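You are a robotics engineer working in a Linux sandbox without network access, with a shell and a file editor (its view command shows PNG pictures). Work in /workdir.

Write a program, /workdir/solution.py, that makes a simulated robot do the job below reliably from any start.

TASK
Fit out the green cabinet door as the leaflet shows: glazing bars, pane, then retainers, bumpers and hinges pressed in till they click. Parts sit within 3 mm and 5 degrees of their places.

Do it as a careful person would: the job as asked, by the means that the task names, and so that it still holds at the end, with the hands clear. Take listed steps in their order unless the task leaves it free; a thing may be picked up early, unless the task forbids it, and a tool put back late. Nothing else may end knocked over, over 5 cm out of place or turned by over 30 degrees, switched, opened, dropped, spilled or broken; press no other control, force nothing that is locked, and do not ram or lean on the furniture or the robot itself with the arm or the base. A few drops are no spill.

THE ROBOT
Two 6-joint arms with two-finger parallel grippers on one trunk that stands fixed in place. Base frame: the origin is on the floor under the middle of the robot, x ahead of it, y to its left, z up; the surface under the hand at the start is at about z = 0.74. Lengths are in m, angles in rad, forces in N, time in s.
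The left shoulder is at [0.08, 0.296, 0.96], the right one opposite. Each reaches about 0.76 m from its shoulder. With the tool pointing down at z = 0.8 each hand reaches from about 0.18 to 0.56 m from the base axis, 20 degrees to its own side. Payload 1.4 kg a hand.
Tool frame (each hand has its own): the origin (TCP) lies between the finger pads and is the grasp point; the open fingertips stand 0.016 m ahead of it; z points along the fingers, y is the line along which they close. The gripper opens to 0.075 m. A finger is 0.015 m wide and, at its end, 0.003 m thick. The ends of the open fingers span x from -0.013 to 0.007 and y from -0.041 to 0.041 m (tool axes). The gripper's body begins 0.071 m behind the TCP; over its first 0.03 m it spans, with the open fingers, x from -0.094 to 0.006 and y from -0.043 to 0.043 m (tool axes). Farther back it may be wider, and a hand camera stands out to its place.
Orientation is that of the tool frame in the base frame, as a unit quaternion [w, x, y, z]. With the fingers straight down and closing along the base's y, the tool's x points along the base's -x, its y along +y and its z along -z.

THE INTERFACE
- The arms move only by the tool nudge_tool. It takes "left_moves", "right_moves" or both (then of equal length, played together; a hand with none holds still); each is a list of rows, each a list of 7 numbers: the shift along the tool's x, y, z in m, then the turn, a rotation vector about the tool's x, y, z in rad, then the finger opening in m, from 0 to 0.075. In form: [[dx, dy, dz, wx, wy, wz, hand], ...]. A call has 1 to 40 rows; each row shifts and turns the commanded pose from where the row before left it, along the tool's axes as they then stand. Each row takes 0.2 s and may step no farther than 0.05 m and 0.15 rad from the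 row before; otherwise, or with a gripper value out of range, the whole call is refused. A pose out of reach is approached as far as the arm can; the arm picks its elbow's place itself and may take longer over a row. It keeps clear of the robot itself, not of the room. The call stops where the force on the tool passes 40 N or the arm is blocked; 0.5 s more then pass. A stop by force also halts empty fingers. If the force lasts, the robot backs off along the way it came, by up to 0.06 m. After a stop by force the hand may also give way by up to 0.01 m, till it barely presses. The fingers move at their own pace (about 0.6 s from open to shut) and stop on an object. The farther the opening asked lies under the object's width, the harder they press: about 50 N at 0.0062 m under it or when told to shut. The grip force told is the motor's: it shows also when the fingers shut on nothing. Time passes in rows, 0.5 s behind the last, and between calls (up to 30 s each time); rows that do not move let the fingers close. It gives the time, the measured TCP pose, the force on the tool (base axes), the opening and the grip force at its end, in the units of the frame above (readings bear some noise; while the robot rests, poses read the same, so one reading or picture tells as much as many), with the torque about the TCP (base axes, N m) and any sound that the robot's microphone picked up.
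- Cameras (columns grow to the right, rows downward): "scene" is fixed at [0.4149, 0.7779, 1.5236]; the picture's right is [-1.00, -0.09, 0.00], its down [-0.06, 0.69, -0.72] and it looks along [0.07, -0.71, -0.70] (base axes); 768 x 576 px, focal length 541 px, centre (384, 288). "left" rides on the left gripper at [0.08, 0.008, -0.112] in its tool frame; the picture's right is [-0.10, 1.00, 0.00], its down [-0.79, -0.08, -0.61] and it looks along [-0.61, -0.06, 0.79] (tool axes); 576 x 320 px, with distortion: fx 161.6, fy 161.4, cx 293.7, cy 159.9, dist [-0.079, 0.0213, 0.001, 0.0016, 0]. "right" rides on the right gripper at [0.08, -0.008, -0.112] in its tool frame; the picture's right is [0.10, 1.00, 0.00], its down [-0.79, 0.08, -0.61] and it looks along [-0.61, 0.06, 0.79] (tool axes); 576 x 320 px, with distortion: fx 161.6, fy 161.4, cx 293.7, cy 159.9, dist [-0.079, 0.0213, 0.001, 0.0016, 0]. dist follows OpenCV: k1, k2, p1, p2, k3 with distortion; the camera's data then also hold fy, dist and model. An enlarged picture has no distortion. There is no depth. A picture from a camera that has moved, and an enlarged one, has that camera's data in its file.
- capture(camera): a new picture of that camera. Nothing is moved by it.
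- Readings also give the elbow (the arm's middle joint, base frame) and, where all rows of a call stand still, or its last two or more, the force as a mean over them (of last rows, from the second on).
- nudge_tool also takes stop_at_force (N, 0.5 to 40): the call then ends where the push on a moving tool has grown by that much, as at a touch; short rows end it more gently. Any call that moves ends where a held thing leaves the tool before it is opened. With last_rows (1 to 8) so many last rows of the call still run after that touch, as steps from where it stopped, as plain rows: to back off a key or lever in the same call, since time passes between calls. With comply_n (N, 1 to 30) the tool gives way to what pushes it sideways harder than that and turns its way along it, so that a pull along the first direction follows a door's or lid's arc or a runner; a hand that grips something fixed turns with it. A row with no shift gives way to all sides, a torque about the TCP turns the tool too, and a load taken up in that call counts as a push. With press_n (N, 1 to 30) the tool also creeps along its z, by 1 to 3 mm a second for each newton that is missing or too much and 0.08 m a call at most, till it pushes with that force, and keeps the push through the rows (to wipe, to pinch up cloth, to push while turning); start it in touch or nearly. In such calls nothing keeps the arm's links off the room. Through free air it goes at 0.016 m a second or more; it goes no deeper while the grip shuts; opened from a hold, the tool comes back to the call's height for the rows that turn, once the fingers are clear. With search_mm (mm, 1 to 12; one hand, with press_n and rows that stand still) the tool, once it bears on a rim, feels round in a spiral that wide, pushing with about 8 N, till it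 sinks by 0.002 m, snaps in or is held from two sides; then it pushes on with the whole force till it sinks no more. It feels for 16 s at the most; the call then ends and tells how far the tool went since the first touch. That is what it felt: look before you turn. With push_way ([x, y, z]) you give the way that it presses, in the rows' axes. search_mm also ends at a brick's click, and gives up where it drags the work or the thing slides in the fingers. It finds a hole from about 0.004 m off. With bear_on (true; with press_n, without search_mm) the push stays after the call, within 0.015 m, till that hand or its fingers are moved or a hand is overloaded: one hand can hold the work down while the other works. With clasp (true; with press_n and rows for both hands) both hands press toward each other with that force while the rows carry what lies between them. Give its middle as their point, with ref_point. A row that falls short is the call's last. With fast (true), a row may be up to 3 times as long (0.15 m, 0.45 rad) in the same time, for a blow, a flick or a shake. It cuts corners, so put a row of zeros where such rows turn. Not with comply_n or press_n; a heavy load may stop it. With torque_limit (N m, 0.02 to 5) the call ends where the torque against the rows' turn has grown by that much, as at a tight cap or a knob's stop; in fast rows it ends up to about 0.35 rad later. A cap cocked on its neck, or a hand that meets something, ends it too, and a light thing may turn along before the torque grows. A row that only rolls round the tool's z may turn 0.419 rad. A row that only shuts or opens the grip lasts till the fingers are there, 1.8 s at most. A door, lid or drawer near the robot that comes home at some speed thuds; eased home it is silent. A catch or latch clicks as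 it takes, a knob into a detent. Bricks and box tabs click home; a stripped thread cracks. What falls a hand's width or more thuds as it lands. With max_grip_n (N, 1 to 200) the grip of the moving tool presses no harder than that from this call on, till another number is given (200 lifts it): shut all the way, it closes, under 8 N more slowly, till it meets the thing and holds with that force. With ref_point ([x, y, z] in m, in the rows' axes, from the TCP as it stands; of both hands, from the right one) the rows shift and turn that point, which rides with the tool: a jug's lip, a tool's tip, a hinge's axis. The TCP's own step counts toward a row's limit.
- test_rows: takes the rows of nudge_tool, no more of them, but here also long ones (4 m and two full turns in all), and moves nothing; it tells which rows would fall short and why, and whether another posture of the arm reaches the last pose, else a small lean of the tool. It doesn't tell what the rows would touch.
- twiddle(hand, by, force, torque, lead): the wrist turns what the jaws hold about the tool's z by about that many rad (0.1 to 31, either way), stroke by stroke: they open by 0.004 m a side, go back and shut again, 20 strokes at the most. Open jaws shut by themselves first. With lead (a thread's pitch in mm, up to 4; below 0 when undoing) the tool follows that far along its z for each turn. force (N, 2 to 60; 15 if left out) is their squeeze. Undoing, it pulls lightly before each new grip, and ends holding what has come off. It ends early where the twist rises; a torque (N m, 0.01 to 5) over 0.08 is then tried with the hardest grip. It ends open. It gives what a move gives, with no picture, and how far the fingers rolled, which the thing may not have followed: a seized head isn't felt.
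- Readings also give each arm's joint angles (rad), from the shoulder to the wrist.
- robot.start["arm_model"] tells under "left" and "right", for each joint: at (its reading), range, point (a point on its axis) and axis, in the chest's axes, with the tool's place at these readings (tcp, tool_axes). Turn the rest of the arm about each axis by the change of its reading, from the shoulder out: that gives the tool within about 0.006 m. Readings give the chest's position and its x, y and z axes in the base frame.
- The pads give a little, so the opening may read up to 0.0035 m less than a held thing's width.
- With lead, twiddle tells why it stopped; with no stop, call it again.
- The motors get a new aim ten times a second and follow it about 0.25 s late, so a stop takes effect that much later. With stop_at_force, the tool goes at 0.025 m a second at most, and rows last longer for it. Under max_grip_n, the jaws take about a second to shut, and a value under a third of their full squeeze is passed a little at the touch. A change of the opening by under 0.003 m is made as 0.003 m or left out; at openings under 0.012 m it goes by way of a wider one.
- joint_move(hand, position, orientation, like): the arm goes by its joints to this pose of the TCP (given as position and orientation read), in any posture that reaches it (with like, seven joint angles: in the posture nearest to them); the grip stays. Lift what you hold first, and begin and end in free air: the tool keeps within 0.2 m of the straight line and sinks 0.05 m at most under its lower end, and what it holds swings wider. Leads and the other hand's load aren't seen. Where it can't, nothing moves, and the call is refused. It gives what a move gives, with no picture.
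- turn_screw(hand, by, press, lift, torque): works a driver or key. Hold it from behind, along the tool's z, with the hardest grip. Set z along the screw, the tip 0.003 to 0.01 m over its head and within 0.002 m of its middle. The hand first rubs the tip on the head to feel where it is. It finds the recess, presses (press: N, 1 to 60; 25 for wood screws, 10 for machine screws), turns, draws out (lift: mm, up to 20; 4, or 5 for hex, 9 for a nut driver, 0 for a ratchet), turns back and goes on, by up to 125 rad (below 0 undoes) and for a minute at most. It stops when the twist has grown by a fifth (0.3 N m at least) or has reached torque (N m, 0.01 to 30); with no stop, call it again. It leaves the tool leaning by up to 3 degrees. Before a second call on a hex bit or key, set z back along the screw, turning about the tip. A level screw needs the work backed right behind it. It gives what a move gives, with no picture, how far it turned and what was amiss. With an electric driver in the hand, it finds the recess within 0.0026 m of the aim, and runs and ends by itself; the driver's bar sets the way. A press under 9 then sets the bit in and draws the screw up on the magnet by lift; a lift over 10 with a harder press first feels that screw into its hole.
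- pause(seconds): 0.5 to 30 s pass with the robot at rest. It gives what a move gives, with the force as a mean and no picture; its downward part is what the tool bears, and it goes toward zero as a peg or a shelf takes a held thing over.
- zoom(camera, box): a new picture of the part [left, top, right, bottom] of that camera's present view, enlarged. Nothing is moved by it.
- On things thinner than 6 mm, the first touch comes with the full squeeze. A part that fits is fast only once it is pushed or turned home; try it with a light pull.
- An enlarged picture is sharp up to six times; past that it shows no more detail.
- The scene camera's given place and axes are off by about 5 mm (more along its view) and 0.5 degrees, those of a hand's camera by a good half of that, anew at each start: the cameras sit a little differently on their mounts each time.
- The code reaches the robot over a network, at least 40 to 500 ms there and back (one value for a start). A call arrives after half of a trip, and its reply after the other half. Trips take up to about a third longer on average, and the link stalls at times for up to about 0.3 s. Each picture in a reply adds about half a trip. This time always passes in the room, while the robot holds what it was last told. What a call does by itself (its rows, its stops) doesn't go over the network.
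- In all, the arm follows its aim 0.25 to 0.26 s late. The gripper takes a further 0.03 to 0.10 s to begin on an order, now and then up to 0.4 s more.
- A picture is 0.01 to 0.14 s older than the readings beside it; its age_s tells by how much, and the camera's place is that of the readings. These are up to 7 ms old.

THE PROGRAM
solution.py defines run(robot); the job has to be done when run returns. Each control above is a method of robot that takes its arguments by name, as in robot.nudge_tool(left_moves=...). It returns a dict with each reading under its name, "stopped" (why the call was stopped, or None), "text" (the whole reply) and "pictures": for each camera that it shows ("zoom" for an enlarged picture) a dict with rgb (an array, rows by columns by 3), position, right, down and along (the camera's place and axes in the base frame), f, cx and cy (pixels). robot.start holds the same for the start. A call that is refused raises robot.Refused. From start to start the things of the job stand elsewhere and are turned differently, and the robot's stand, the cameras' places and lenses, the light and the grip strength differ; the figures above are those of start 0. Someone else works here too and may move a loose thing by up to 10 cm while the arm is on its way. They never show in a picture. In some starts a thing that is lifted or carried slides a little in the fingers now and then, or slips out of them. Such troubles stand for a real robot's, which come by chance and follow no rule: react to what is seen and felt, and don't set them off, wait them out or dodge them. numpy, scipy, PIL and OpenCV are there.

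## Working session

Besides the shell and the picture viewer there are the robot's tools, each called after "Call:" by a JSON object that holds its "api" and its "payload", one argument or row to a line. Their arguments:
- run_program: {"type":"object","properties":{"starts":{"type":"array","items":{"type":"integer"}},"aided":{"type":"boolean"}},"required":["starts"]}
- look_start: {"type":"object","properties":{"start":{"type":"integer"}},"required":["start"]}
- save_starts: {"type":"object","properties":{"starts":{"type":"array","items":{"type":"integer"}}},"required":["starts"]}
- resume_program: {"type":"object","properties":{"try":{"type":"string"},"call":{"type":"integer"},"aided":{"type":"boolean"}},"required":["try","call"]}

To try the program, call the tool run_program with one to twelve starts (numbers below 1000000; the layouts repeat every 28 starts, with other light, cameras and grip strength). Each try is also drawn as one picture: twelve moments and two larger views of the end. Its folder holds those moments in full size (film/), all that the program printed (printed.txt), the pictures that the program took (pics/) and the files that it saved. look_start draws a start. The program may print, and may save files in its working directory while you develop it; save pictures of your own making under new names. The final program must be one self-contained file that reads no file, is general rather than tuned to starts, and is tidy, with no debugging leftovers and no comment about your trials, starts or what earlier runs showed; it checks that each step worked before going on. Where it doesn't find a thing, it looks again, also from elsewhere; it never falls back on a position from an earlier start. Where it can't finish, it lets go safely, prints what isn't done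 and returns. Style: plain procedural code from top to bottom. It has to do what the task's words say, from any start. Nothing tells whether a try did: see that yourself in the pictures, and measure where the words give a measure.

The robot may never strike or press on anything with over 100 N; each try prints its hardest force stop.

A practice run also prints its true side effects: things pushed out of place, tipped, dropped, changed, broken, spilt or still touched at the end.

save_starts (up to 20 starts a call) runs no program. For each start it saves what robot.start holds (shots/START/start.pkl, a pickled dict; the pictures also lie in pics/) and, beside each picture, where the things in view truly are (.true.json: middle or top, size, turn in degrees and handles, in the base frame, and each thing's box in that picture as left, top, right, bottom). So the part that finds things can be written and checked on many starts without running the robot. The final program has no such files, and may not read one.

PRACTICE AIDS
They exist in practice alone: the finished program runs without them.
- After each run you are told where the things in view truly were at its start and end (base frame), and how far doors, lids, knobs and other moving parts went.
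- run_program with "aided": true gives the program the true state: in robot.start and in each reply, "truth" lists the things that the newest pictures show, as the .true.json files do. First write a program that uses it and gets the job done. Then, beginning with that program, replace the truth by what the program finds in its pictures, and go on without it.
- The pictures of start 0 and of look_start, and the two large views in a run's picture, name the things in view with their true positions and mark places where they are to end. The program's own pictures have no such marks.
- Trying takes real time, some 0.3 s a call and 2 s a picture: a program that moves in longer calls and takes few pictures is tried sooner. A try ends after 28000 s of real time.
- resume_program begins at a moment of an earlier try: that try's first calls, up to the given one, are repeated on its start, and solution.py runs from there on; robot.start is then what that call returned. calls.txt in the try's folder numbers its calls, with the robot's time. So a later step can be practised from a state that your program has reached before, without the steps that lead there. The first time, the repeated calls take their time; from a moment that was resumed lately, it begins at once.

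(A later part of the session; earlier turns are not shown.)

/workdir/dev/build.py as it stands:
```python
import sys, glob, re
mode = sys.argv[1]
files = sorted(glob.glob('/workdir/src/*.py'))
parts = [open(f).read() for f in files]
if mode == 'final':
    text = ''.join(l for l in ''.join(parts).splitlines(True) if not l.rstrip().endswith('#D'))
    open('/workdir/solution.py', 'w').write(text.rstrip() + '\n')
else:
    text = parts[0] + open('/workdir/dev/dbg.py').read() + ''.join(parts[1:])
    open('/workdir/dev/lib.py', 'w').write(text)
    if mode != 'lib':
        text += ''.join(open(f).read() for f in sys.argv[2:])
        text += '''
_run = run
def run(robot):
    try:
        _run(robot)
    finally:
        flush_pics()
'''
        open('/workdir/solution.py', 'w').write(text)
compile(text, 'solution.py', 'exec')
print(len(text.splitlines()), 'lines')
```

Call:
{"api": "run_program", "payload": {
  "starts": [96,97,98,99,100,101,102,103,112,113,114,115],
  "aided": true
}}

```text
start 96: the program ran to its end; ended at 1016 s after 634 calls; force stops 0; side effects: none; picture: runs/037_start96/film.png
truly, at the start (base frame, m): long glazing bar middle [0.52, 0.194, 0.746], turned 4.0 degrees; short glazing bar middle [0.51, 0.247, 0.746], turned -82.0 degrees; short glazing bar middle [0.497, 0.317, 0.746], turned -107.0 degrees; clear pane middle [0.43, -0.381, 0.757], turned 22.0 degrees; glass retainer middle [0.451, 0.433, 0.758], turned -90.0 degrees; glass retainer middle [0.503, 0.433, 0.758], turned -90.0 degrees; glass retainer middle [0.555, 0.433, 0.758], turned -90.0 degrees; glass retainer middle [0.451, 0.385, 0.758], turned -90.0 degrees; stem bumper middle [0.503, 0.385, 0.757], turned -90.0 degrees; stem bumper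 middle [0.555, 0.385, 0.757], turned -90.0 degrees; cup hinge middle [0.702, 0.256, 0.78], turned -106.0 degrees; cup hinge middle [0.674, 0.364, 0.78], turned -85.0 degrees; fittings block middle [0.503, 0.409, 0.748], turned -90.0 degrees; green door frame middle [0.535, -0.05, 0.751], turned -90.0 degrees
truly, at the end (base frame, m): long glazing bar middle [0.534, -0.05, 0.751], turned -90.0 degrees; short glazing bar middle [0.535, -0.091, 0.751], turned -90.0 degrees; short glazing bar middle [0.535, -0.009, 0.751], turned -90.0 degrees; clear pane middle [0.535, -0.049, 0.774], turned 90.0 degrees; glass retainer middle [0.621, -0.05, 0.765], turned -140.0 degrees; glass retainer middle [0.534, 0.087, 0.765], turned -130.0 degrees; glass retainer middle [0.447, -0.05, 0.765], turned -145.0 degrees; glass retainer middle [0.534, -0.187, 0.765], turned -147.0 degrees; stem bumper middle [0.429, -0.205, 0.763], turned -153.0 degrees; stem bumper middle [0.429, 0.105, 0.763], turned -126.0 degrees; cup hinge middle [0.642, 0.06, 0.79], turned -90.0 degrees; cup hinge middle [0.642, -0.16, 0.79], turned -90.0 degrees; fittings block middle [0.496, 0.408, 0.748], turned -90.0 degrees

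start 97: the program ran to its end; ended at 968 s after 643 calls; force stops 0; side effects: none; picture: runs/037_start97/film.png
truly, at the start (base frame, m): long glazing bar middle [0.564, 0.177, 0.746], turned 3.0 degrees; short glazing bar middle [0.381, 0.236, 0.746], turned -81.0 degrees; short glazing bar middle [0.502, 0.288, 0.746], turned -85.0 degrees; clear pane middle [0.504, -0.356, 0.757], turned 5.0 degrees; glass retainer middle [0.393, 0.434, 0.758], turned -112.0 degrees; glass retainer middle [0.442, 0.415, 0.758], turned -112.0 degrees; glass retainer middle [0.49, 0.396, 0.758], turned -112.0 degrees; glass retainer middle [0.376, 0.389, 0.758], turned -112.0 degrees; stem bumper middle [0.424, 0.37, 0.757], turned -112.0 degrees; stem bumper middle [0.473, 0.351, 0.757], turned -112.0 degrees; cup hinge middle [0.745, 0.23, 0.78], turned -113.0 degrees; cup hinge middle [0.632, 0.32, 0.78], turned -110.0 degrees; fittings block middle [0.433, 0.392, 0.748], turned -112.0 degrees; green door frame middle [0.535, -0.05, 0.751], turned -90.0 degrees
truly, at the end (base frame, m): long glazing bar middle [0.536, -0.05, 0.751], turned -90.0 degrees; short glazing bar middle [0.536, -0.01, 0.751], turned -90.0 degrees; short glazing bar middle [0.536, -0.092, 0.751], turned -90.0 degrees; clear pane middle [0.535, -0.051, 0.774], turned 90.0 degrees; glass retainer middle [0.622, -0.05, 0.765], turned -168.0 degrees; glass retainer middle [0.535, 0.087, 0.765], turned -157.0 degrees; glass retainer middle [0.448, -0.05, 0.765], turned -166.0 degrees; glass retainer middle [0.535, -0.187, 0.765], turned -175.0 degrees; stem bumper middle [0.43, -0.205, 0.763], turned -178.0 degrees; cup hinge middle [0.643, 0.06, 0.79], turned -90.0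 degrees; cup hinge middle [0.643, -0.16, 0.79], turned -91.0 degrees; fittings block middle [0.428, 0.393, 0.748], turned -114.0 degrees

start 98: the program ran to its end; ended at 912 s after 617 calls; force stops 0; side effects: none; picture: runs/037_start98/film.png
truly, at the start (base frame, m): long glazing bar middle [0.471, 0.196, 0.746], turned 2.0 degrees; short glazing bar middle [0.554, 0.238, 0.746], turned -93.0 degrees; short glazing bar middle [0.476, 0.288, 0.746], turned -96.0 degrees; clear pane middle [0.645, -0.394, 0.757], turned -29.0 degrees; glass retainer middle [0.458, 0.429, 0.758], turned -106.0 degrees; glass retainer middle [0.508, 0.415, 0.758], turned -106.0 degrees; glass retainer middle [0.558, 0.401, 0.758], turned -106.0 degrees; glass retainer middle [0.445, 0.383, 0.758], turned -106.0 degrees; stem bumper middle [0.495, 0.369, 0.757], turned -106.0 degrees; stem bumper middle [0.545, 0.354, 0.757], turned -106.0 degrees; cup hinge middle [0.691, 0.283, 0.78], turned -93.0 degrees; cup hinge middle [0.647, 0.398, 0.78], turned -71.0 degrees; green door frame middle [0.535, -0.05, 0.751], turned -90.0 degrees; fittings block middle [0.501, 0.392, 0.748], turned -106.0 degrees
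truly, at the end (base frame, m): long glazing bar middle [0.534, -0.051, 0.751], turned -90.0 degrees; short glazing bar middle [0.535, -0.01, 0.751], turned -90.0 degrees; short glazing bar middle [0.534, -0.092, 0.751], turned -90.0 degrees; clear pane middle [0.533, -0.052, 0.774], turned 90.0 degrees; glass retainer middle [0.621, -0.051, 0.765], turned -157.0 degrees; glass retainer middle [0.534, 0.086, 0.765], turned -145.0 degrees; glass retainer middle [0.447, -0.051, 0.765], turned -160.0 degrees; glass retainer middle [0.534, -0.188, 0.765], turned -165.0 degrees; stem bumper middle [0.429, -0.206, 0.763], turned -170.0 degrees; stem bumper middle [0.429, 0.104, 0.763], turned -141.0 degrees; cup hinge middle [0.641, 0.059, 0.79], turned -90.0 degrees; cup hinge middle [0.641, -0.161, 0.79], turned -90.0 degrees; fittings block middle [0.496, 0.391, 0.748], turned -107.0 degrees

start 99: the program ran to its end; ended at 1093 s after 634 calls; force stops 0; side effects: none; picture: runs/037_start99/film.png
truly, at the start (base frame, m): long glazing bar middle [0.596, 0.166, 0.746], turned 4.0 degrees; short glazing bar middle [0.425, 0.256, 0.746], turned -90.0 degrees; short glazing bar middle [0.482, 0.306, 0.746], turned -94.0 degrees; clear pane middle [0.511, -0.365, 0.757], turned 10.0 degrees; glass retainer middle [0.431, 0.414, 0.758], turned -92.0 degrees; glass retainer middle [0.483, 0.413, 0.758], turned -92.0 degrees; glass retainer middle [0.535, 0.411, 0.758], turned -92.0 degrees; glass retainer middle [0.429, 0.366, 0.758], turned -92.0 degrees; stem bumper middle [0.481, 0.365, 0.757], turned -92.0 degrees; stem bumper middle [0.533, 0.363, 0.757], turned -92.0 degrees; cup hinge middle [0.65, 0.274, 0.78], turned -87.0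 degrees; cup hinge middle [0.614, 0.395, 0.78], turned -114.0 degrees; green door frame middle [0.535, -0.05, 0.751], turned -90.0 degrees; fittings block middle [0.482, 0.389, 0.748], turned -92.0 degrees
truly, at the end (base frame, m): long glazing bar middle [0.534, -0.049, 0.751], turned -90.0 degrees; short glazing bar middle [0.535, -0.008, 0.751], turned -90.0 degrees; short glazing bar middle [0.535, -0.091, 0.751], turned -90.0 degrees; clear pane middle [0.534, -0.05, 0.774], turned 90.0 degrees; glass retainer middle [0.621, -0.049, 0.765], turned -140.0 degrees; glass retainer middle [0.534, 0.088, 0.765], turned -131.0 degrees; glass retainer middle [0.447, -0.049, 0.765], turned -148.0 degrees; glass retainer middle [0.534, -0.186, 0.765], turned -147.0 degrees; stem bumper middle [0.429, -0.204, 0.763], turned -152.0 degrees; stem bumper middle [0.429, 0.106, 0.763], turned -126.0 degrees; cup hinge middle [0.641, 0.061, 0.79], turned -90.0 degrees; cup hinge middle [0.642, -0.159, 0.79], turned -90.0 degrees; fittings block middle [0.478, 0.388, 0.748], turned -92.0 degrees

start 100: the program ran to its end; ended at 996 s after 669 calls; force stops 0; side effects: none; picture: runs/037_start100/film.png
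truly, at the start (base frame, m): long glazing bar middle [0.534, 0.185, 0.746], turned -6.0 degrees; short glazing bar middle [0.496, 0.246, 0.746], turned -81.0 degrees; short glazing bar middle [0.478, 0.299, 0.746], turned -93.0 degrees; clear pane middle [0.588, -0.392, 0.757], turned -17.0 degrees; glass retainer middle [0.371, 0.402, 0.758], turned -63.0 degrees; glass retainer middle [0.417, 0.425, 0.758], turned -63.0 degrees; glass retainer middle [0.464, 0.448, 0.758], turned -63.0 degrees; glass retainer middle [0.392, 0.359, 0.758], turned -63.0 degrees; stem bumper middle [0.439, 0.382, 0.757], turned -63.0 degrees; stem bumper middle [0.485, 0.405, 0.757], turned -63.0 degrees; cup hinge middle [0.641, 0.257, 0.78], turned -101.0 degrees; cup hinge middle [0.732, 0.331, 0.78], turned -96.0 degrees; fittings block middle [0.428, 0.403, 0.748], turned -63.0 degrees; green door frame middle [0.535, -0.05, 0.751], turned -90.0 degrees
truly, at the end (base frame, m): long glazing bar middle [0.535, -0.05, 0.751], turned -90.0 degrees; short glazing bar middle [0.535, -0.009, 0.751], turned -90.0 degrees; short glazing bar middle [0.535, -0.091, 0.751], turned -90.0 degrees; clear pane middle [0.535, -0.051, 0.774], turned 90.0 degrees; glass retainer middle [0.535, -0.187, 0.765], turned -127.0 degrees; glass retainer middle [0.534, 0.087, 0.765], turned -107.0 degrees; glass retainer middle [0.448, -0.05, 0.765], turned -124.0 degrees; glass retainer middle [0.622, -0.05, 0.765], turned -105.0 degrees; stem bumper middle [0.43, -0.205, 0.763], turned -128.0 degrees; stem bumper middle [0.429, 0.105, 0.763], turned -105.0 degrees; cup hinge middle [0.642, -0.16, 0.79], turned -90.0 degrees; cup hinge middle [0.642, 0.06, 0.79], turned -89.0 degrees; fittings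 block middle [0.424, 0.401, 0.748], turned -64.0 degrees

start 101: the program ran to its end; ended at 1083 s after 698 calls; force stops 0; side effects: none; picture: runs/037_start101/film.png
truly, at the start (base frame, m): long glazing bar middle [0.545, 0.184, 0.746], turned 5.0 degrees; short glazing bar middle [0.502, 0.25, 0.746], turned -88.0 degrees; short glazing bar middle [0.478, 0.302, 0.746], turned -104.0 degrees; clear pane middle [0.609, -0.37, 0.757], turned -14.0 degrees; glass retainer middle [0.321, 0.417, 0.758], turned -90.0 degrees; glass retainer middle [0.373, 0.417, 0.758], turned -90.0 degrees; glass retainer middle [0.425, 0.418, 0.758], turned -90.0 degrees; glass retainer middle [0.321, 0.369, 0.758], turned -90.0 degrees; stem bumper middle [0.373, 0.369, 0.757], turned -90.0 degrees; stem bumper middle [0.425, 0.37, 0.757], turned -90.0 degrees; cup hinge middle [0.658, 0.267, 0.78], turned -81.0 degrees; cup hinge middle [0.499, 0.416, 0.78], turned -104.0 degrees; fittings block middle [0.373, 0.393, 0.748], turned -90.0 degrees; green door frame middle [0.535, -0.05, 0.751], turned -90.0 degrees
truly, at the end (base frame, m): long glazing bar middle [0.535, -0.05, 0.751], turned -90.0 degrees; short glazing bar middle [0.534, -0.009, 0.751], turned -90.0 degrees; short glazing bar middle [0.535, -0.091, 0.751], turned -90.0 degrees; clear pane middle [0.534, -0.051, 0.774], turned 90.0 degrees; glass retainer middle [0.621, -0.05, 0.765], turned -160.0 degrees; glass retainer middle [0.534, 0.087, 0.765], turned -134.0 degrees; glass retainer middle [0.447, -0.05, 0.765], turned -148.0 degrees; glass retainer middle [0.534, -0.187, 0.765], turned -179.0 degrees; stem bumper middle [0.429, -0.205, 0.763], turned -154.0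 degrees; stem bumper middle [0.429, 0.105, 0.763], turned -126.0 degrees; cup hinge middle [0.642, 0.06, 0.79], turned -90.0 degrees; cup hinge middle [0.642, -0.16, 0.79], turned -91.0 degrees; fittings block middle [0.372, 0.393, 0.748], turned -89.0 degrees

start 102: the program ran to its end; ended at 3805 s after 2427 calls; force stops 0; side effects: none; picture: runs/037_start102/film.png
truly, at the start (base frame, m): long glazing bar middle [0.48, 0.181, 0.746], turned 4.0 degrees; short glazing bar middle [0.465, 0.231, 0.746], turned -94.0 degrees; short glazing bar middle [0.439, 0.272, 0.746], turned -87.0 degrees; clear pane middle [0.596, -0.376, 0.757], turned 21.0 degrees; glass retainer middle [0.426, 0.412, 0.758], turned -104.0 degrees; glass retainer middle [0.476, 0.4, 0.758], turned -104.0 degrees; glass retainer middle [0.527, 0.388, 0.758], turned -104.0 degrees; glass retainer middle [0.414, 0.366, 0.758], turned -104.0 degrees; stem bumper middle [0.465, 0.354, 0.757], turned -104.0 degrees; stem bumper middle [0.515, 0.341, 0.757], turned -104.0 degrees; cup hinge middle [0.61, 0.252, 0.78], turned -86.0 degrees; cup hinge middle [0.689, 0.256, 0.78], turned -100.0 degrees; green door frame middle [0.535, -0.05, 0.751], turned -90.0 degrees; fittings block middle [0.471, 0.377, 0.748], turned -104.0 degrees
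truly, at the end (base frame, m): long glazing bar middle [0.535, -0.049, 0.751], turned -90.0 degrees; short glazing bar middle [0.441, 0.209, 0.746], turned 92.0 degrees; short glazing bar middle [0.535, -0.091, 0.751], turned -90.0 degrees; clear pane middle [0.596, -0.376, 0.757], turned 21.0 degrees; glass retainer middle [0.426, 0.412, 0.758], turned -104.0 degrees; glass retainer middle [0.476, 0.4, 0.758], turned -104.0 degrees; glass retainer middle [0.527, 0.388, 0.758], turned -104.0 degrees; glass retainer middle [0.414, 0.366, 0.758], turned -104.0 degrees; stem bumper middle [0.465, 0.354, 0.757], turned -104.0 degrees; stem bumper middle [0.515, 0.341, 0.757], turned -104.0 degrees; cup hinge middle [0.61, 0.252, 0.78], turned -86.0 degrees; cup hinge middle [0.689, 0.256, 0.78], turned -100.0 degrees; fittings block middle [0.471, 0.377, 0.748], turned -104.0 degrees
Trying again: a part slipped out of the left hand.
Trying again: the short bar would not go in.
Trying again: the short bar would not go in.
Trying again: the short bar would not go in.
Trying again: the short bar would not go in.
Trying again: the short bar would not go in.
Trying again: the short bar would not go in.
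Trying again: the short bar would not go in.
Trying again: the short bar would not go in.
Trying again: the short bar would not go in.
Stopped: the short bar could not be fitted. Not done: short bar, pane, retainer, retainer, retainer, retainer, bumper, bumper, hinge, hinge.

start 103: the program ran to its end; ended at 956 s after 665 calls; force stops 0; side effects: none; picture: runs/037_start103/film.png
truly, at the start (base frame, m): long glazing bar middle [0.455, 0.178, 0.746], turned 5.0 degrees; short glazing bar middle [0.424, 0.249, 0.746], turned -82.0 degrees; short glazing bar middle [0.495, 0.289, 0.746], turned -90.0 degrees; clear pane middle [0.452, -0.371, 0.757], turned -23.0 degrees; glass retainer middle [0.351, 0.432, 0.758], turned -106.0 degrees; glass retainer middle [0.401, 0.418, 0.758], turned -106.0 degrees; glass retainer middle [0.452, 0.404, 0.758], turned -106.0 degrees; glass retainer middle [0.338, 0.386, 0.758], turned -106.0 degrees; stem bumper middle [0.389, 0.372, 0.757], turned -106.0 degrees; stem bumper middle [0.439, 0.358, 0.757], turned -106.0 degrees; cup hinge middle [0.695, 0.285, 0.78], turned -120.0 degrees; cup hinge middle [0.601, 0.349, 0.78], turned -66.0 degrees; fittings block middle [0.395, 0.395, 0.748], turned -106.0 degrees; green door frame middle [0.535, -0.05, 0.751], turned -90.0 degrees
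truly, at the end (base frame, m): long glazing bar middle [0.536, -0.051, 0.751], turned -90.0 degrees; short glazing bar middle [0.536, -0.01, 0.751], turned -90.0 degrees; short glazing bar middle [0.536, -0.092, 0.751], turned -90.0 degrees; clear pane middle [0.536, -0.052, 0.774], turned 90.0 degrees; glass retainer middle [0.623, -0.051, 0.765], turned -162.0 degrees; glass retainer middle [0.535, 0.086, 0.765], turned -151.0 degrees; glass retainer middle [0.449, -0.051, 0.765], turned -160.0 degrees; glass retainer middle [0.536, -0.188, 0.765], turned -171.0 degrees; stem bumper middle [0.431, -0.206, 0.763], turned -174.0 degrees; stem bumper middle [0.43, 0.104, 0.763], turned -140.0 degrees; cup hinge middle [0.643, 0.059, 0.79], turned -90.0 degrees; cup hinge middle [0.643, -0.161, 0.79], turned -90.0 degrees; fittings block middle [0.391, 0.396, 0.748], turned -106.0 degrees
Trying again: the short bar is no longer where it was.
Trying again: a part slipped out of the right hand.

start 112: the program ran to its end; ended at 922 s after 629 calls; force stops 0; side effects: none; picture: runs/037_start112/film.png
truly, at the start (base frame, m): long glazing bar middle [0.542, 0.179, 0.746], turned -3.0 degrees; short glazing bar middle [0.529, 0.218, 0.746], turned -91.0 degrees; short glazing bar middle [0.45, 0.289, 0.746], turned -86.0 degrees; clear pane middle [0.542, -0.391, 0.757], turned -24.0 degrees; glass retainer middle [0.396, 0.443, 0.758], turned -108.0 degrees; glass retainer middle [0.445, 0.426, 0.758], turned -108.0 degrees; glass retainer middle [0.495, 0.41, 0.758], turned -108.0 degrees; glass retainer middle [0.381, 0.397, 0.758], turned -108.0 degrees; stem bumper middle [0.43, 0.381, 0.757], turned -108.0 degrees; stem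 bumper middle [0.48, 0.365, 0.757], turned -108.0 degrees; cup hinge middle [0.655, 0.258, 0.78], turned -116.0 degrees; cup hinge middle [0.592, 0.398, 0.78], turned -95.0 degrees; green door frame middle [0.535, -0.05, 0.751], turned -90.0 degrees; fittings block middle [0.438, 0.404, 0.748], turned -108.0 degrees
truly, at the end (base frame, m): long glazing bar middle [0.535, -0.05, 0.751], turned -90.0 degrees; short glazing bar middle [0.535, -0.009, 0.751], turned -90.0 degrees; short glazing bar middle [0.535, -0.091, 0.751], turned -90.0 degrees; clear pane middle [0.535, -0.05, 0.774], turned 90.0 degrees; glass retainer middle [0.622, -0.05, 0.765], turned -163.0 degrees; glass retainer middle [0.534, 0.087, 0.765], turned -150.0 degrees; glass retainer middle [0.448, -0.05, 0.765], turned -160.0 degrees; glass retainer middle [0.535, -0.187, 0.765], turned -173.0 degrees; stem bumper middle [0.43, -0.205, 0.763], turned -175.0 degrees; cup hinge middle [0.642, 0.06, 0.79], turned -90.0 degrees; cup hinge middle [0.642, -0.16, 0.79], turned -90.0 degrees; fittings block middle [0.433, 0.403, 0.748], turned -110.0 degrees
Trying again: the pane is no longer where it was.

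start 113: the program ran to its end; ended at 947 s after 651 calls; force stops 0; side effects: none; picture: runs/037_start113/film.png
truly, at the start (base frame, m): long glazing bar middle [0.5, 0.211, 0.746], turned 0.0 degrees; short glazing bar middle [0.496, 0.253, 0.746], turned -88.0 degrees; short glazing bar middle [0.49, 0.169, 0.746], turned -93.0 degrees; clear pane middle [0.656, -0.392, 0.757], turned -19.0 degrees; glass retainer middle [0.373, 0.402, 0.758], turned -86.0 degrees; glass retainer middle [0.425, 0.406, 0.758], turned -86.0 degrees; glass retainer middle [0.477, 0.409, 0.758], turned -86.0 degrees; glass retainer middle [0.376, 0.354, 0.758], turned -86.0 degrees; stem bumper middle [0.428, 0.358, 0.757], turned -86.0 degrees; stem bumper middle [0.48, 0.362, 0.757], turned -86.0 degrees; cup hinge middle [0.713, 0.276, 0.78], turned -88.0 degrees; cup hinge middle [0.638, 0.318, 0.78], turned -63.0 degrees; fittings block middle [0.426, 0.382, 0.748], turned -86.0 degrees; green door frame middle [0.535, -0.05, 0.751], turned -90.0 degrees
truly, at the end (base frame, m): long glazing bar middle [0.536, -0.051, 0.751], turned -90.0 degrees; short glazing bar middle [0.536, -0.092, 0.751], turned -90.0 degrees; short glazing bar middle [0.536, -0.01, 0.751], turned -90.0 degrees; clear pane middle [0.536, -0.051, 0.774], turned 90.0 degrees; glass retainer middle [0.622, -0.051, 0.765], turned -139.0 degrees; glass retainer middle [0.535, 0.086, 0.765], turned -128.0 degrees; glass retainer middle [0.448, -0.051, 0.765], turned -143.0 degrees; glass retainer middle [0.536, -0.188, 0.765], turned -145.0 degrees; stem bumper middle [0.431, -0.206, 0.763], turned -152.0 degrees; stem bumper middle [0.43, 0.104, 0.763], turned -122.0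 degrees; cup hinge middle [0.643, 0.059, 0.79], turned -90.0 degrees; cup hinge middle [0.643, -0.161, 0.79], turned -89.0 degrees; fittings block middle [0.424, 0.382, 0.748], turned -86.0 degrees

start 114: the program ran to its end; ended at 1138 s after 655 calls; force stops 0; side effects: none; picture: runs/037_start114/film.png
truly, at the start (base frame, m): long glazing bar middle [0.406, 0.196, 0.746], turned -6.0 degrees; short glazing bar middle [0.445, 0.242, 0.746], turned -88.0 degrees; short glazing bar middle [0.538, 0.295, 0.746], turned -87.0 degrees; clear pane middle [0.503, -0.374, 0.757], turned 19.0 degrees; glass retainer middle [0.393, 0.441, 0.758], turned -103.0 degrees; glass retainer middle [0.444, 0.429, 0.758], turned -103.0 degrees; glass retainer middle [0.494, 0.417, 0.758], turned -103.0 degrees; glass retainer middle [0.382, 0.394, 0.758], turned -103.0 degrees; stem bumper middle [0.433, 0.383, 0.757], turned -103.0 degrees; stem bumper middle [0.483, 0.371, 0.757], turned -103.0 degrees; cup hinge middle [0.685, 0.274, 0.78], turned -95.0 degrees; cup hinge middle [0.624, 0.384, 0.78], turned -122.0 degrees; green door frame middle [0.535, -0.05, 0.751], turned -90.0 degrees; fittings block middle [0.438, 0.406, 0.748], turned -103.0 degrees
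truly, at the end (base frame, m): long glazing bar middle [0.536, -0.051, 0.751], turned -90.0 degrees; short glazing bar middle [0.536, -0.01, 0.751], turned -90.0 degrees; short glazing bar middle [0.535, -0.092, 0.751], turned -90.0 degrees; clear pane middle [0.536, -0.051, 0.774], turned 90.0 degrees; glass retainer middle [0.622, -0.051, 0.765], turned -161.0 degrees; glass retainer middle [0.535, 0.086, 0.765], turned -147.0 degrees; glass retainer middle [0.448, -0.051, 0.765], turned -161.0 degrees; glass retainer middle [0.535, -0.188, 0.765], turned -165.0 degrees; stem bumper middle [0.43, -0.206, 0.763], turned -171.0 degrees; stem bumper middle [0.43, 0.104, 0.763], turned -143.0 degrees; cup hinge middle [0.643, 0.059, 0.79], turned -90.0 degrees; cup hinge middle [0.643, -0.161, 0.79], turned -90.0 degrees; fittings block middle [0.435, 0.406, 0.748], turned -104.0 degrees

start 115: the program ran to its end; ended at 917 s after 627 calls; force stops 0; side effects: none; picture: runs/037_start115/film.png
truly, at the start (base frame, m): long glazing bar middle [0.521, 0.196, 0.746], turned -2.0 degrees; short glazing bar middle [0.516, 0.152, 0.746], turned -90.0 degrees; short glazing bar middle [0.457, 0.291, 0.746], turned -85.0 degrees; clear pane middle [0.436, -0.38, 0.757], turned -5.0 degrees; glass retainer middle [0.39, 0.399, 0.758], turned -92.0 degrees; glass retainer middle [0.442, 0.398, 0.758], turned -92.0 degrees; glass retainer middle [0.494, 0.396, 0.758], turned -92.0 degrees; glass retainer middle [0.388, 0.352, 0.758], turned -92.0 degrees; stem bumper middle [0.44, 0.35, 0.757], turned -92.0 degrees; stem bumper middle [0.492, 0.348, 0.757], turned -92.0 degrees; cup hinge middle [0.711, 0.226, 0.78], turned -79.0 degrees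; cup hinge middle [0.61, 0.361, 0.78], turned -91.0 degrees; green door frame middle [0.535, -0.05, 0.751], turned -90.0 degrees; fittings block middle [0.441, 0.374, 0.748], turned -92.0 degrees
truly, at the end (base frame, m): long glazing bar middle [0.535, -0.05, 0.751], turned -90.0 degrees; short glazing bar middle [0.535, -0.091, 0.751], turned -90.0 degrees; short glazing bar middle [0.535, -0.009, 0.751], turned -90.0 degrees; clear pane middle [0.536, -0.05, 0.774], turned 90.0 degrees; glass retainer middle [0.622, -0.05, 0.765], turned -142.0 degrees; glass retainer middle [0.535, 0.087, 0.765], turned -132.0 degrees; glass retainer middle [0.448, -0.05, 0.765], turned -147.0 degrees; glass retainer middle [0.535, -0.187, 0.765], turned -148.0 degrees; stem bumper middle [0.43, -0.205, 0.763], turned -154.0 degrees; stem bumper middle [0.43, 0.105, 0.763], turned -126.0 degrees; cup hinge middle [0.642, 0.06, 0.79], turned -90.0 degrees; cup hinge middle [0.642, -0.16, 0.79], turned -90.0 degrees; fittings block middle [0.438, 0.374, 0.748], turned -91.0 degrees
```

```bash
cd /workdir; grep -n "PICK\|DONE\|TROUBLE\|SLID\|!!\|width\|held\|  up" runs/037_start102/log.txt | cut -c1-210 | sed -n 1,50p
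```

```text
45:54/100s PICK left long bar [-59.1 235.1 -1.5] yaw 4 tilt 29
49:65/122s  width 0.0132 52.2 [-55.3 0. 51.3]
50:68/126s  held 0.66 135 [-0.4 -0.5 0. 1.2 0.8 -6.3] slid 0.67 138 [-0.5 -0.5 -0. 0.8 1.6 -6.4]
51:68/126s  up [-58.5 231.9 102.1] 0 truth -57 232 102 y3 t1
55:73/136s  held 0.91 167 [-0.3 -0.4 0. 2.3 2.9 -4.8] slid 0.91 167 [-0.3 -0.4 0. 2.3 2.9 -4.8]
95:119/209s DONE long bar 0 0 11 y-90 t0
100:124/215s PICK left short bar [-99.5 326.4 -0.1] yaw 3 tilt 34
104:134/236s  width 0.013 52.2 [-17.7 0.2 33.8]
105:137/240s  held 0.86 144 [0. 0. 0.2 -0.2 1.6 -1.8] slid 0.86 144 [0. 0. 0.2 -0.2 1.6 -1.8]
106:137/240s  up [-102.9 323.8 102.4] 0 truth -100 321 103 y-87 t1
110:142/250s  held 0.78 104 [-0.2 0. 0.2 0.4 3.4 -2.3] slid 0.81 110 [-1. -0.1 0.8 0.2 3.9 -4.1]
136:173/299s DONE short bar 1 -41 11 y-90 t0
141:178/305s PICK left short bar [-72.3 284.5 -0.1] yaw -4 tilt 29
145:186/322s  width 0.0132 52.2 [-19.1 0.2 31.9]
146:188/326s  !! stopped in row 5 (left hand): the held thing left the tool; the commanded pose is now the measured one []
147:188/326s TROUBLE a part slipped out of the left hand []
150:197/337s PICK left short bar [-103. 265.8 -0. ] yaw 2 tilt 29
155:207/357s  width 0.0132 52.1 [-19.3 0.8 31.5]
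156:210/361s  held 0.63 86 [-0.6 0. 0. 0.7 0. -0.9] slid 0.73 133 [-1.8 -0.4 -2.2 -0.3 31.6 -7.3]
157:210/361s  up [-101.7 264.9 103.5] 0 truth -100 265 103 y92 t180
161:215/370s  held 0.77 80 [-1. -0. 0. 0.5 -0.5 -3.3] slid 0.82 124 [-1.8 -0.3 -1.9 -0.3 27.9 -7.6]
237:293/488s  held 0.86 96 [-1.2 -0.1 -0.3 -0.9 -3.3 -4.6] slid 0.86 96 [-1.2 -0.1 -0.3 -0.9 -3.3 -4.6]
296:351/574s  held 0.8 92 [-1.2 -0.1 -0.2 -0.1 -2.4 -4.3] slid 0.82 110 [-1.5 -0.3 -2.7 -0.7 28.9 -6.8]
341:396/642s  held 0.89 100 [-1.2 -0.2 -0.2 -1. -3. -5.6] slid 0.89 100 [-1.2 -0.2 -0.2 -1. -3. -5.6]
388:441/711s TROUBLE the short bar would not go in ['0 1 11 y-90 t0', '0 42 17 y90 t179', '0 -40 11 y-90 t0']
391:455/737s PICK left short bar [-103.4 268.7 0. ] yaw 2 tilt 29
395:463/755s  width 0.0132 51.7 [-19.6 -0.2 32. ]
396:466/759s  held 0.69 111 [-0.3 -0.1 0.2 1.9 1.6 -3.5] slid 0.73 122 [-0.9 -0.4 -1. 0.6 24.7 -7.5]
397:466/759s  up [-102.3 265.4 104. ] 0 truth -100 264 104 y91 t180
401:471/768s  held 0.81 96 [-0.1 -0.1 0.2 0.4 1.2 -4. ] slid 0.84 117 [-0.7 -0.3 -1.4 0.5 27.2 -7.6]
457:527/852s  held 0.8 98 [-0.1 -0.1 0.1 0.1 0.9 -4.2] slid 0.85 116 [-0.5 -0.3 -1.8 -0.4 29.9 -7.3]
521:591/948s  held 0.82 100 [-0.1 -0.1 0.2 0.5 1.6 -3.9] slid 0.87 117 [-0.7 -0.4 -1.4 -0.7 29.2 -8.3]
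579:651/1040s  held 0.83 100 [-0.2 -0.1 0.2 -0.2 1.3 -4.4] slid 0.87 116 [-0.5 -0.2 -1.9 -0.1 31.6 -5.1]
632:701/1117s TROUBLE the short bar would not go in ['1 0 11 y-90 t0', '1 41 17 y90 t180', '1 -41 11 y-90 t0']
635:716/1145s PICK left short bar [-102. 265.9 -0.1] yaw 2 tilt 29
639:726/1165s  width 0.0132 52.3 [-18.1 -0.9 31.2]
640:729/1169s  held 0.68 105 [0. -0.1 0.3 -1. 1.4 -5. ] slid 0.72 126 [-0.5 -0.3 -1. -1.6 22.7 -7.6]
641:729/1169s  up [-101.9 263.8 104.3] 0 truth -100 262 104 y91 t179
644:734/1178s  held 0.81 86 [0.2 -0. 0.3 -0.8 2.4 -2.9] slid 0.85 123 [-0.7 -0.2 -0.6 -1.4 19.9 -5.6]
700:790/1262s  held 0.86 91 [0.3 -0.2 0.3 1.1 2.6 -4.6] slid 0.86 91 [0.3 -0.2 0.3 1.1 2.6 -4.6]
744:834/1328s  held 0.86 85 [0.2 -0.1 0.2 -0. 1.5 -3.7] slid 0.86 85 [0.2 -0.1 0.2 -0. 1.5 -3.7]
792:882/1400s  held 0.85 98 [0.1 -0.1 0.2 -0.3 1.8 -4.1] slid 0.85 98 [0.1 -0.1 0.2 -0.3 1.8 -4.1]
853:941/1490s TROUBLE the short bar would not go in ['1 0 11 y-90 t0', '1 42 17 y90 t180', '0 -41 11 y-90 t0']
856:958/1520s PICK left short bar [-101.1 265.3 0.1] yaw 2 tilt 29
860:967/1539s  width 0.0132 51.3 [-17.3 0.2 31.2]
861:970/1543s  held 0.7 117 [0. -0.1 0.3 1. 2. -3.3] slid 0.77 142 [-0.5 -0.4 -1.7 0. 32.9 -7.9]
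862:970/1543s  up [-102.1 262. 102.7] 0 truth -100 261 103 y91 t180
865:975/1552s  held 0.82 100 [0.1 -0. 0.2 1.3 2. -3.7] slid 0.86 122 [-0.5 -0.3 -1.3 0.3 27.4 -7.8]
913:1025/1628s  held 0.89 110 [0.1 -0. 0.2 -0.3 2.8 -3. ] slid 0.89 110 [0.1 -0. 0.2 -0.3 2.8 -3. ]
966:1077/1706s  held 0.85 111 [0. -0.1 0.2 -0.1 2.3 -4.7] slid 0.85 111 [0. -0.1 0.2 -0.1 2.3 -4.7]
```

View /workdir/runs/037_start102/film.png

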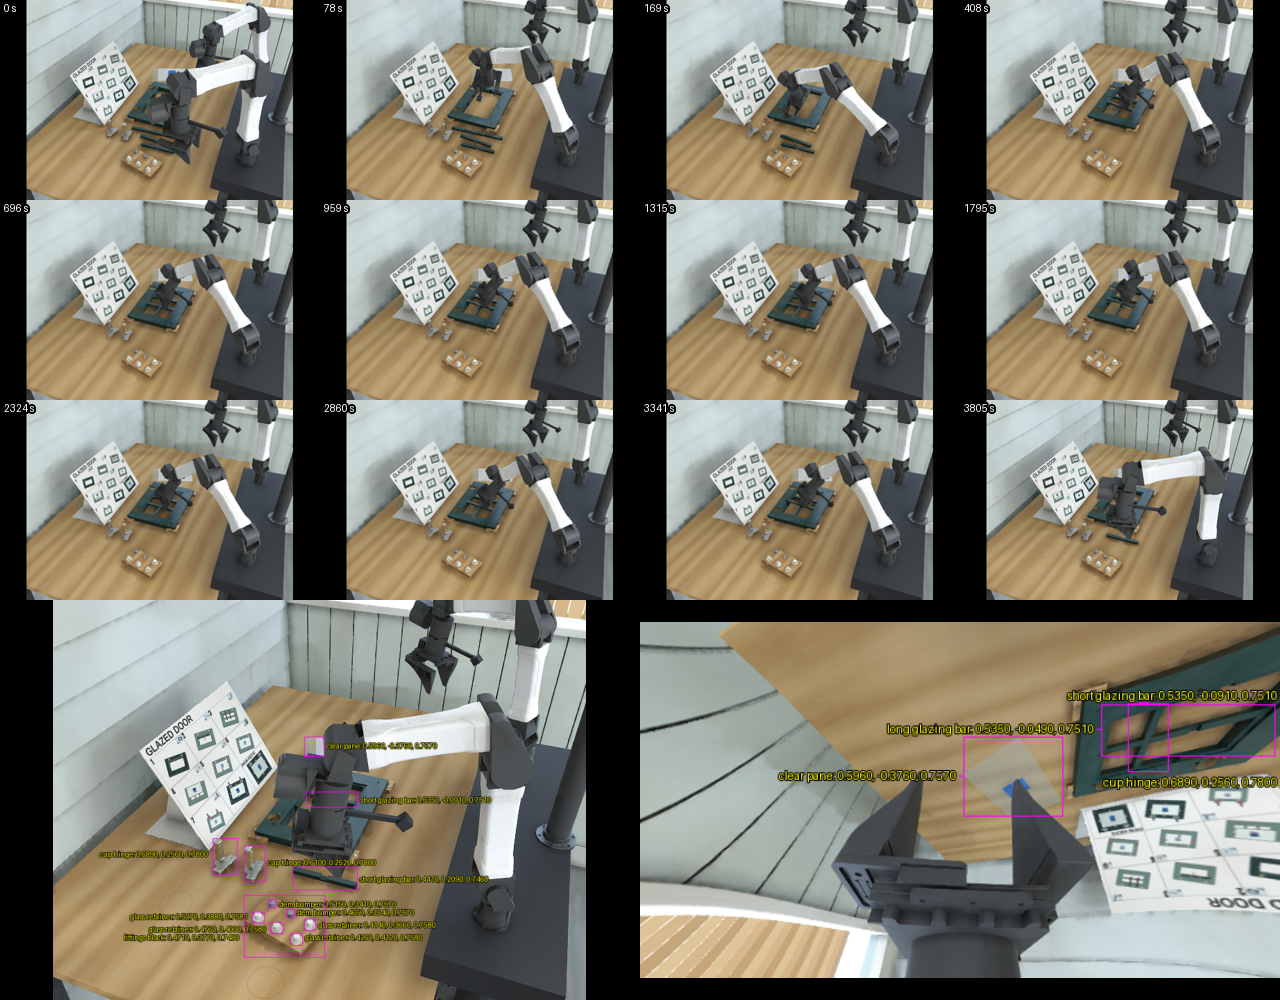

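```bash
cd /workdir; cp solution.py dev/sol_037.py; python3 dev/build.py final; cp solution.py dev/final_038.py; grep -h -B3 -A3 "slipped" runs/037_start103/log.txt | cut -c1-200; for f in $(grep -l "left the tool" runs/03*/log.txt); do echo $f; grep -B2 -A3 "left the tool" $f | grep -v "^--" | grep "PICK\|width\|!!\|TROUBLE\|part " | cut -c1-170; done
```

```text
1382 lines
238/331s  grasp miss [1.9 0.8 0.1]
239/332s  width 0.0025 59.3 [12.1 -0.9 22.5]
240/334s  !! stopped in row 4 (right hand): the held thing left the tool; the commanded pose is now the measured one []
240/334s TROUBLE a part slipped out of the right hand ['-95 -318 17 y-23 t0']
247/344s  part 0.99 392 [-96.2 -320.2 -0.1] [0.4 -0.1 -0.1 1.8 -1.8 -56.6] 0.98
248/344s PICK right pane [-96.2 -320.2 -0.1] yaw -23 tilt 29
253/352s  part 0.99 318 [-96.2 -320.4 -0.5] [0.1 -0.2 -0.4 -5.8 0.8 1. ] 0.99
runs/031_start37/log.txt
558/904s  width 0.0173 59.3 [33. -1. 46.4]
560/908s  !! stopped in row 5 (left hand): the held thing left the tool; the commanded pose is now the measured one []
560/908s TROUBLE a part slipped out of the left hand ['187 293 18 y-94 t92', '161 426 40 y-110 t0']
568/920s  part 1.0 18 [155.7 430.9 0. ] [-0.2 2.2 0. -0.1 -0.1 49.2] 0.88
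569/920s PICK left hinge [155.7 430.9 0. ] yaw -21 tilt 50
runs/032_start1/log.txt
140/224s  width 0.0129 56.7 [-20.6 -0.9 32.4]
141/226s  !! stopped in row 4 (left hand): the held thing left the tool; the commanded pose is now the measured one []
141/226s TROUBLE a part slipped out of the left hand ['0 1 11 y-90 t0', '-40 304 6 y-89 t0', '0 -41 11 y-90 t0']
148/236s  part 0.98 92 [-42.3 306.9 -0.5] [2.8 -0.6 -0.5 -0. 0.5 18.1] 0.9
149/236s PICK left short bar [-42.3 306.9 -0.5] yaw 1 tilt 29
runs/033_start66/log.txt
243/333s  width 0.0024 59.8 [8.5 0.8 22.7]
245/336s  !! stopped in row 5 (right hand): the held thing left the tool; the commanded pose is now the measured one []
245/336s TROUBLE a part slipped out of the right hand ['-82 -350 17 y-1 t0']
252/346s  part 1.0 421 [-83.6 -353.9 0.1] [-0.7 -0.6 0.1 -0.9 2.1 -193.4] 0.99
253/346s PICK right pane [-83.6 -353.9 0.1] yaw -1 tilt 29
runs/036_start62/log.txt
41/60s  width 0.013 56.5 [25.4 0.6 8.4]
42/62s  !! stopped in row 4 (left hand): the held thing left the tool; the commanded pose is now the measured one []
42/62s SETUP TROUBLE a part slipped out of the left hand
49/70s  part 0.99 234 [-45.2 236.4 -0.8] [0.1 -0.6 -0.8 -0.1 -0. 11.5] 0.83
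49/70s  part 0.71 204 [-78.8 235.9 -0.8] [-7.5 -1. -0.8 -0.3 0.1 10.9] 0.24
runs/037_start102/log.txt
186/322s  width 0.0132 52.2 [-19.1 0.2 31.9]
188/326s  !! stopped in row 5 (left hand): the held thing left the tool; the commanded pose is now the measured one []
188/326s TROUBLE a part slipped out of the left hand []
195/337s  part 0.94 155 [-103. 265.8 -0. ] [-0.3 -1.3 -0. -0.1 -0. 26.5] 0.69
195/337s  part 0.68 132 [-127.9 265.1 -0. ] [-1.3 0. -0. -0. 0. 26.5] 0.12
runs/037_start103/log.txt
239/332s  width 0.0025 59.3 [12.1 -0.9 22.5]
240/334s  !! stopped in row 4 (right hand): the held thing left the tool; the commanded pose is now the measured one []
240/334s TROUBLE a part slipped out of the right hand ['-95 -318 17 y-23 t0']
247/344s  part 0.99 392 [-96.2 -320.2 -0.1] [0.4 -0.1 -0.1 1.8 -1.8 -56.6] 0.98
248/344s PICK right pane [-96.2 -320.2 -0.1] yaw -23 tilt 29
```

Call:
{"api": "run_program", "payload": {
  "starts": [116,117,118]
}}

```text
start 116: the program ran to its end; ended at 977 s after 633 calls; force stops 0; side effects: none; picture: runs/038_start116/film.png
truly, at the start (base frame, m): long glazing bar middle [0.538, 0.189, 0.746], turned 1.0 degrees; short glazing bar middle [0.502, 0.253, 0.746], turned -86.0 degrees; short glazing bar middle [0.483, 0.318, 0.746], turned -92.0 degrees; clear pane middle [0.459, -0.384, 0.757], turned 7.0 degrees; glass retainer middle [0.38, 0.436, 0.758], turned -99.0 degrees; glass retainer middle [0.432, 0.427, 0.758], turned -99.0 degrees; glass retainer middle [0.483, 0.419, 0.758], turned -99.0 degrees; glass retainer middle [0.373, 0.388, 0.758], turned -99.0 degrees; stem bumper middle [0.424, 0.38, 0.757], turned -99.0 degrees; stem bumper middle [0.475, 0.371, 0.757], turned -99.0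 degrees; cup hinge middle [0.626, 0.266, 0.78], turned -77.0 degrees; cup hinge middle [0.672, 0.382, 0.78], turned -102.0 degrees; fittings block middle [0.428, 0.403, 0.748], turned -99.0 degrees; green door frame middle [0.535, -0.05, 0.751], turned -90.0 degrees
truly, at the end (base frame, m): long glazing bar middle [0.535, -0.051, 0.751], turned -90.0 degrees; short glazing bar middle [0.534, -0.091, 0.751], turned -90.0 degrees; short glazing bar middle [0.534, -0.009, 0.751], turned -90.0 degrees; clear pane middle [0.535, -0.05, 0.774], turned 90.0 degrees; glass retainer middle [0.622, -0.05, 0.765], turned -152.0 degrees; glass retainer middle [0.534, 0.087, 0.765], turned -138.0 degrees; glass retainer middle [0.448, -0.05, 0.765], turned -158.0 degrees; glass retainer middle [0.535, -0.187, 0.765], turned -162.0 degrees; stem bumper middle [0.43, -0.205, 0.763], turned -164.0 degrees; cup hinge middle [0.642, -0.16, 0.79], turned -90.0 degrees; cup hinge middle [0.642, 0.06, 0.79], turned -90.0 degrees; fittings block middle [0.423, 0.405, 0.748], turned -100.0 degrees

start 117: the program ran to its end; ended at 1249 s after 821 calls; force stops 5, the hardest at 47 N; side effects: none; picture: runs/038_start117/film.png
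truly, at the start (base frame, m): long glazing bar middle [0.462, 0.194, 0.746], turned -3.0 degrees; short glazing bar middle [0.443, 0.243, 0.746], turned -97.0 degrees; short glazing bar middle [0.49, 0.284, 0.746], turned -91.0 degrees; clear pane middle [0.577, -0.406, 0.757], turned -28.0 degrees; glass retainer middle [0.423, 0.384, 0.758], turned -65.0 degrees; glass retainer middle [0.47, 0.406, 0.758], turned -65.0 degrees; glass retainer middle [0.517, 0.428, 0.758], turned -65.0 degrees; glass retainer middle [0.443, 0.341, 0.758], turned -65.0 degrees; stem bumper middle [0.49, 0.363, 0.757], turned -65.0 degrees; stem bumper middle [0.537, 0.385, 0.757], turned -65.0 degrees; cup hinge middle [0.614, 0.26, 0.78], turned -97.0 degrees; cup hinge middle [0.608, 0.401, 0.78], turned -83.0 degrees; green door frame middle [0.535, -0.05, 0.751], turned -90.0 degrees; fittings block middle [0.48, 0.384, 0.748], turned -65.0 degrees
truly, at the end (base frame, m): long glazing bar middle [0.535, -0.05, 0.751], turned -90.0 degrees; short glazing bar middle [0.535, -0.091, 0.751], turned -90.0 degrees; short glazing bar middle [0.535, -0.009, 0.751], turned -90.0 degrees; clear pane middle [0.534, -0.051, 0.774], turned 90.0 degrees; glass retainer middle [0.535, -0.187, 0.765], turned -123.0 degrees; glass retainer middle [0.536, 0.087, 0.765], turned -103.0 degrees; glass retainer middle [0.448, -0.05, 0.765], turned -124.0 degrees; glass retainer middle [0.622, -0.05, 0.765], turned -103.0 degrees; stem bumper middle [0.43, -0.205, 0.763], turned -123.0 degrees; stem bumper middle [0.431, 0.105, 0.764], turned -96.0 degrees; cup hinge middle [0.642, -0.16, 0.79], turned -90.0 degrees; cup hinge middle [0.69, 0.424, 0.757], turned -77.0 degrees; fittings block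 middle [0.472, 0.383, 0.748], turned -65.0 degrees
Trying again: the retainer is not in the fingers.
Not done: a bumper is in its hole but did not click.
Trying again: a part slipped out of the left hand.
Trying again: a pose is out of reach.
Trying again: a pose is out of reach.
Trying again: a pose is out of reach.
Trying again: a pose is out of reach.
Trying again: a pose is out of reach.
Trying again: a pose is out of reach.
Trying again: a pose is out of reach.
Trying again: a pose is out of reach.
Trying again: a pose is out of reach.
Trying again: the hinge is no longer where it was.
Stopped: the hinge could not be fitted. Not done: hinge.

start 118: the program ran to its end; ended at 958 s after 689 calls; force stops 0; side effects: none; picture: runs/038_start118/film.png
truly, at the start (base frame, m): long glazing bar middle [0.491, 0.185, 0.746], turned 0.0 degrees; short glazing bar middle [0.485, 0.25, 0.746], turned -94.0 degrees; short glazing bar middle [0.501, 0.3, 0.746], turned -86.0 degrees; clear pane middle [0.536, -0.375, 0.757], turned -15.0 degrees; glass retainer middle [0.401, 0.411, 0.758], turned -80.0 degrees; glass retainer middle [0.452, 0.42, 0.758], turned -80.0 degrees; glass retainer middle [0.503, 0.429, 0.758], turned -80.0 degrees; glass retainer middle [0.41, 0.363, 0.758], turned -80.0 degrees; stem bumper middle [0.461, 0.373, 0.757], turned -80.0 degrees; stem bumper middle [0.512, 0.382, 0.757], turned -80.0 degrees; cup hinge middle [0.7, 0.268, 0.78], turned -76.0 degrees; cup hinge middle [0.657, 0.357, 0.78], turned -106.0 degrees; green door frame middle [0.535, -0.05, 0.751], turned -90.0 degrees; fittings block middle [0.457, 0.396, 0.748], turned -80.0 degrees
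truly, at the end (base frame, m): long glazing bar middle [0.536, -0.051, 0.751], turned -90.0 degrees; short glazing bar middle [0.536, -0.092, 0.751], turned -90.0 degrees; short glazing bar middle [0.536, -0.009, 0.751], turned -90.0 degrees; clear pane middle [0.535, -0.051, 0.774], turned 90.0 degrees; glass retainer middle [0.623, -0.05, 0.765], turned -128.0 degrees; glass retainer middle [0.536, 0.087, 0.765], turned -120.0 degrees; glass retainer middle [0.449, -0.05, 0.765], turned -136.0 degrees; glass retainer middle [0.536, -0.187, 0.765], turned -135.0 degrees; stem bumper middle [0.431, -0.205, 0.763], turned -142.0 degrees; stem bumper middle [0.431, 0.105, 0.763], turned -117.0 degrees; cup hinge middle [0.643, 0.06, 0.79], turned -90.0 degrees; cup hinge middle [0.643, -0.16, 0.79], turned -90.0 degrees; fittings block middle [0.455, 0.396, 0.748], turned -80.0 degrees
```

View /workdir/runs/038_start117/film.png

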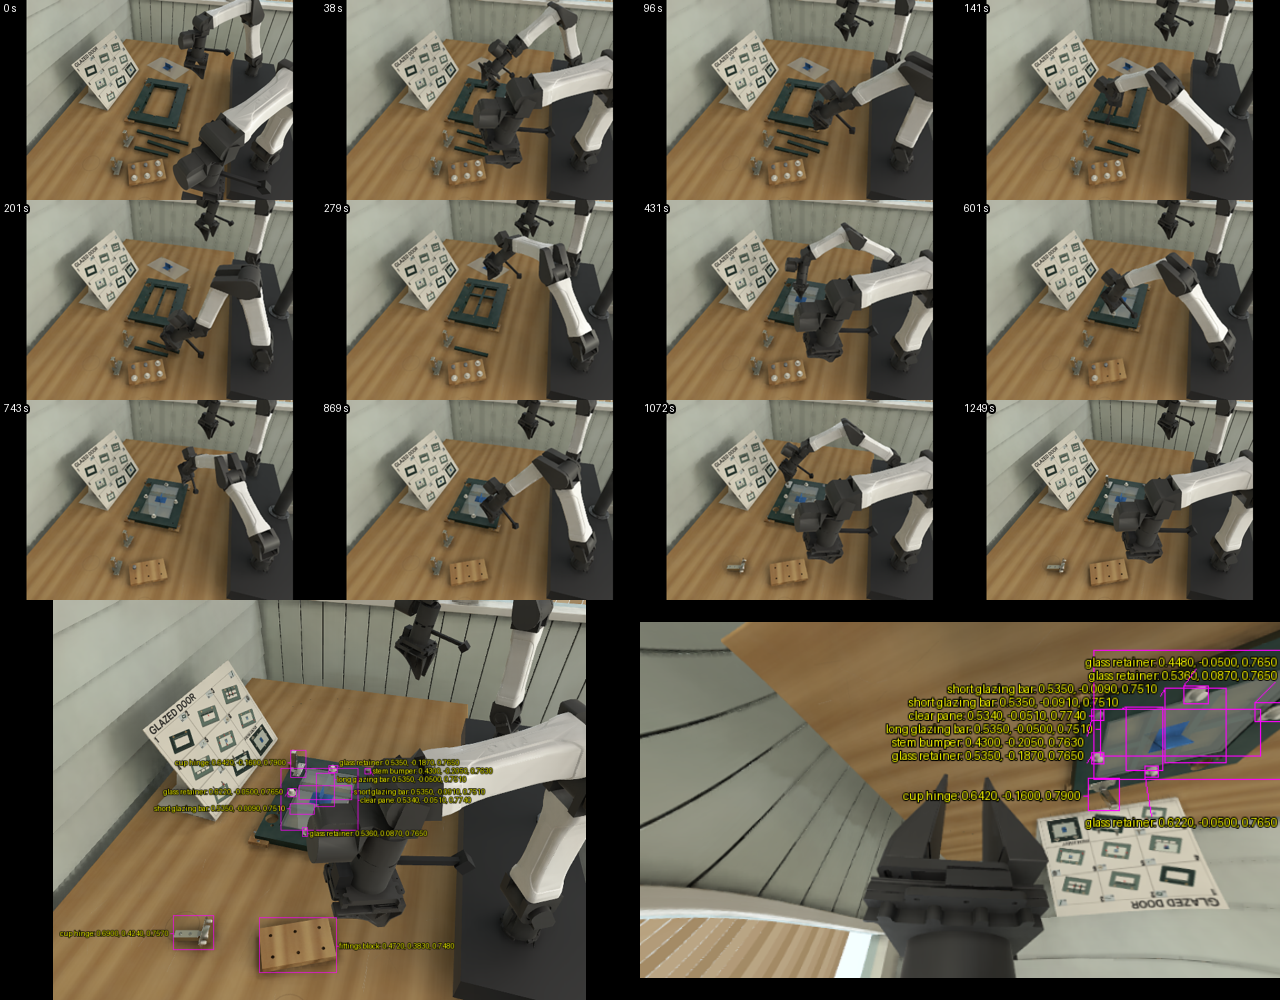

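```bash
cd /workdir; python3 dev/build.py dev; grep -n -i "stop\|force" runs/038_start117/calls.txt | cut -c1-200 | head -20; head -3 runs/038_start117/calls.txt | cut -c1-200
```

```text
1497 lines
1 3.2 s nudge_tool
2 7.0 s nudge_tool
3 7.2 s zoom
```

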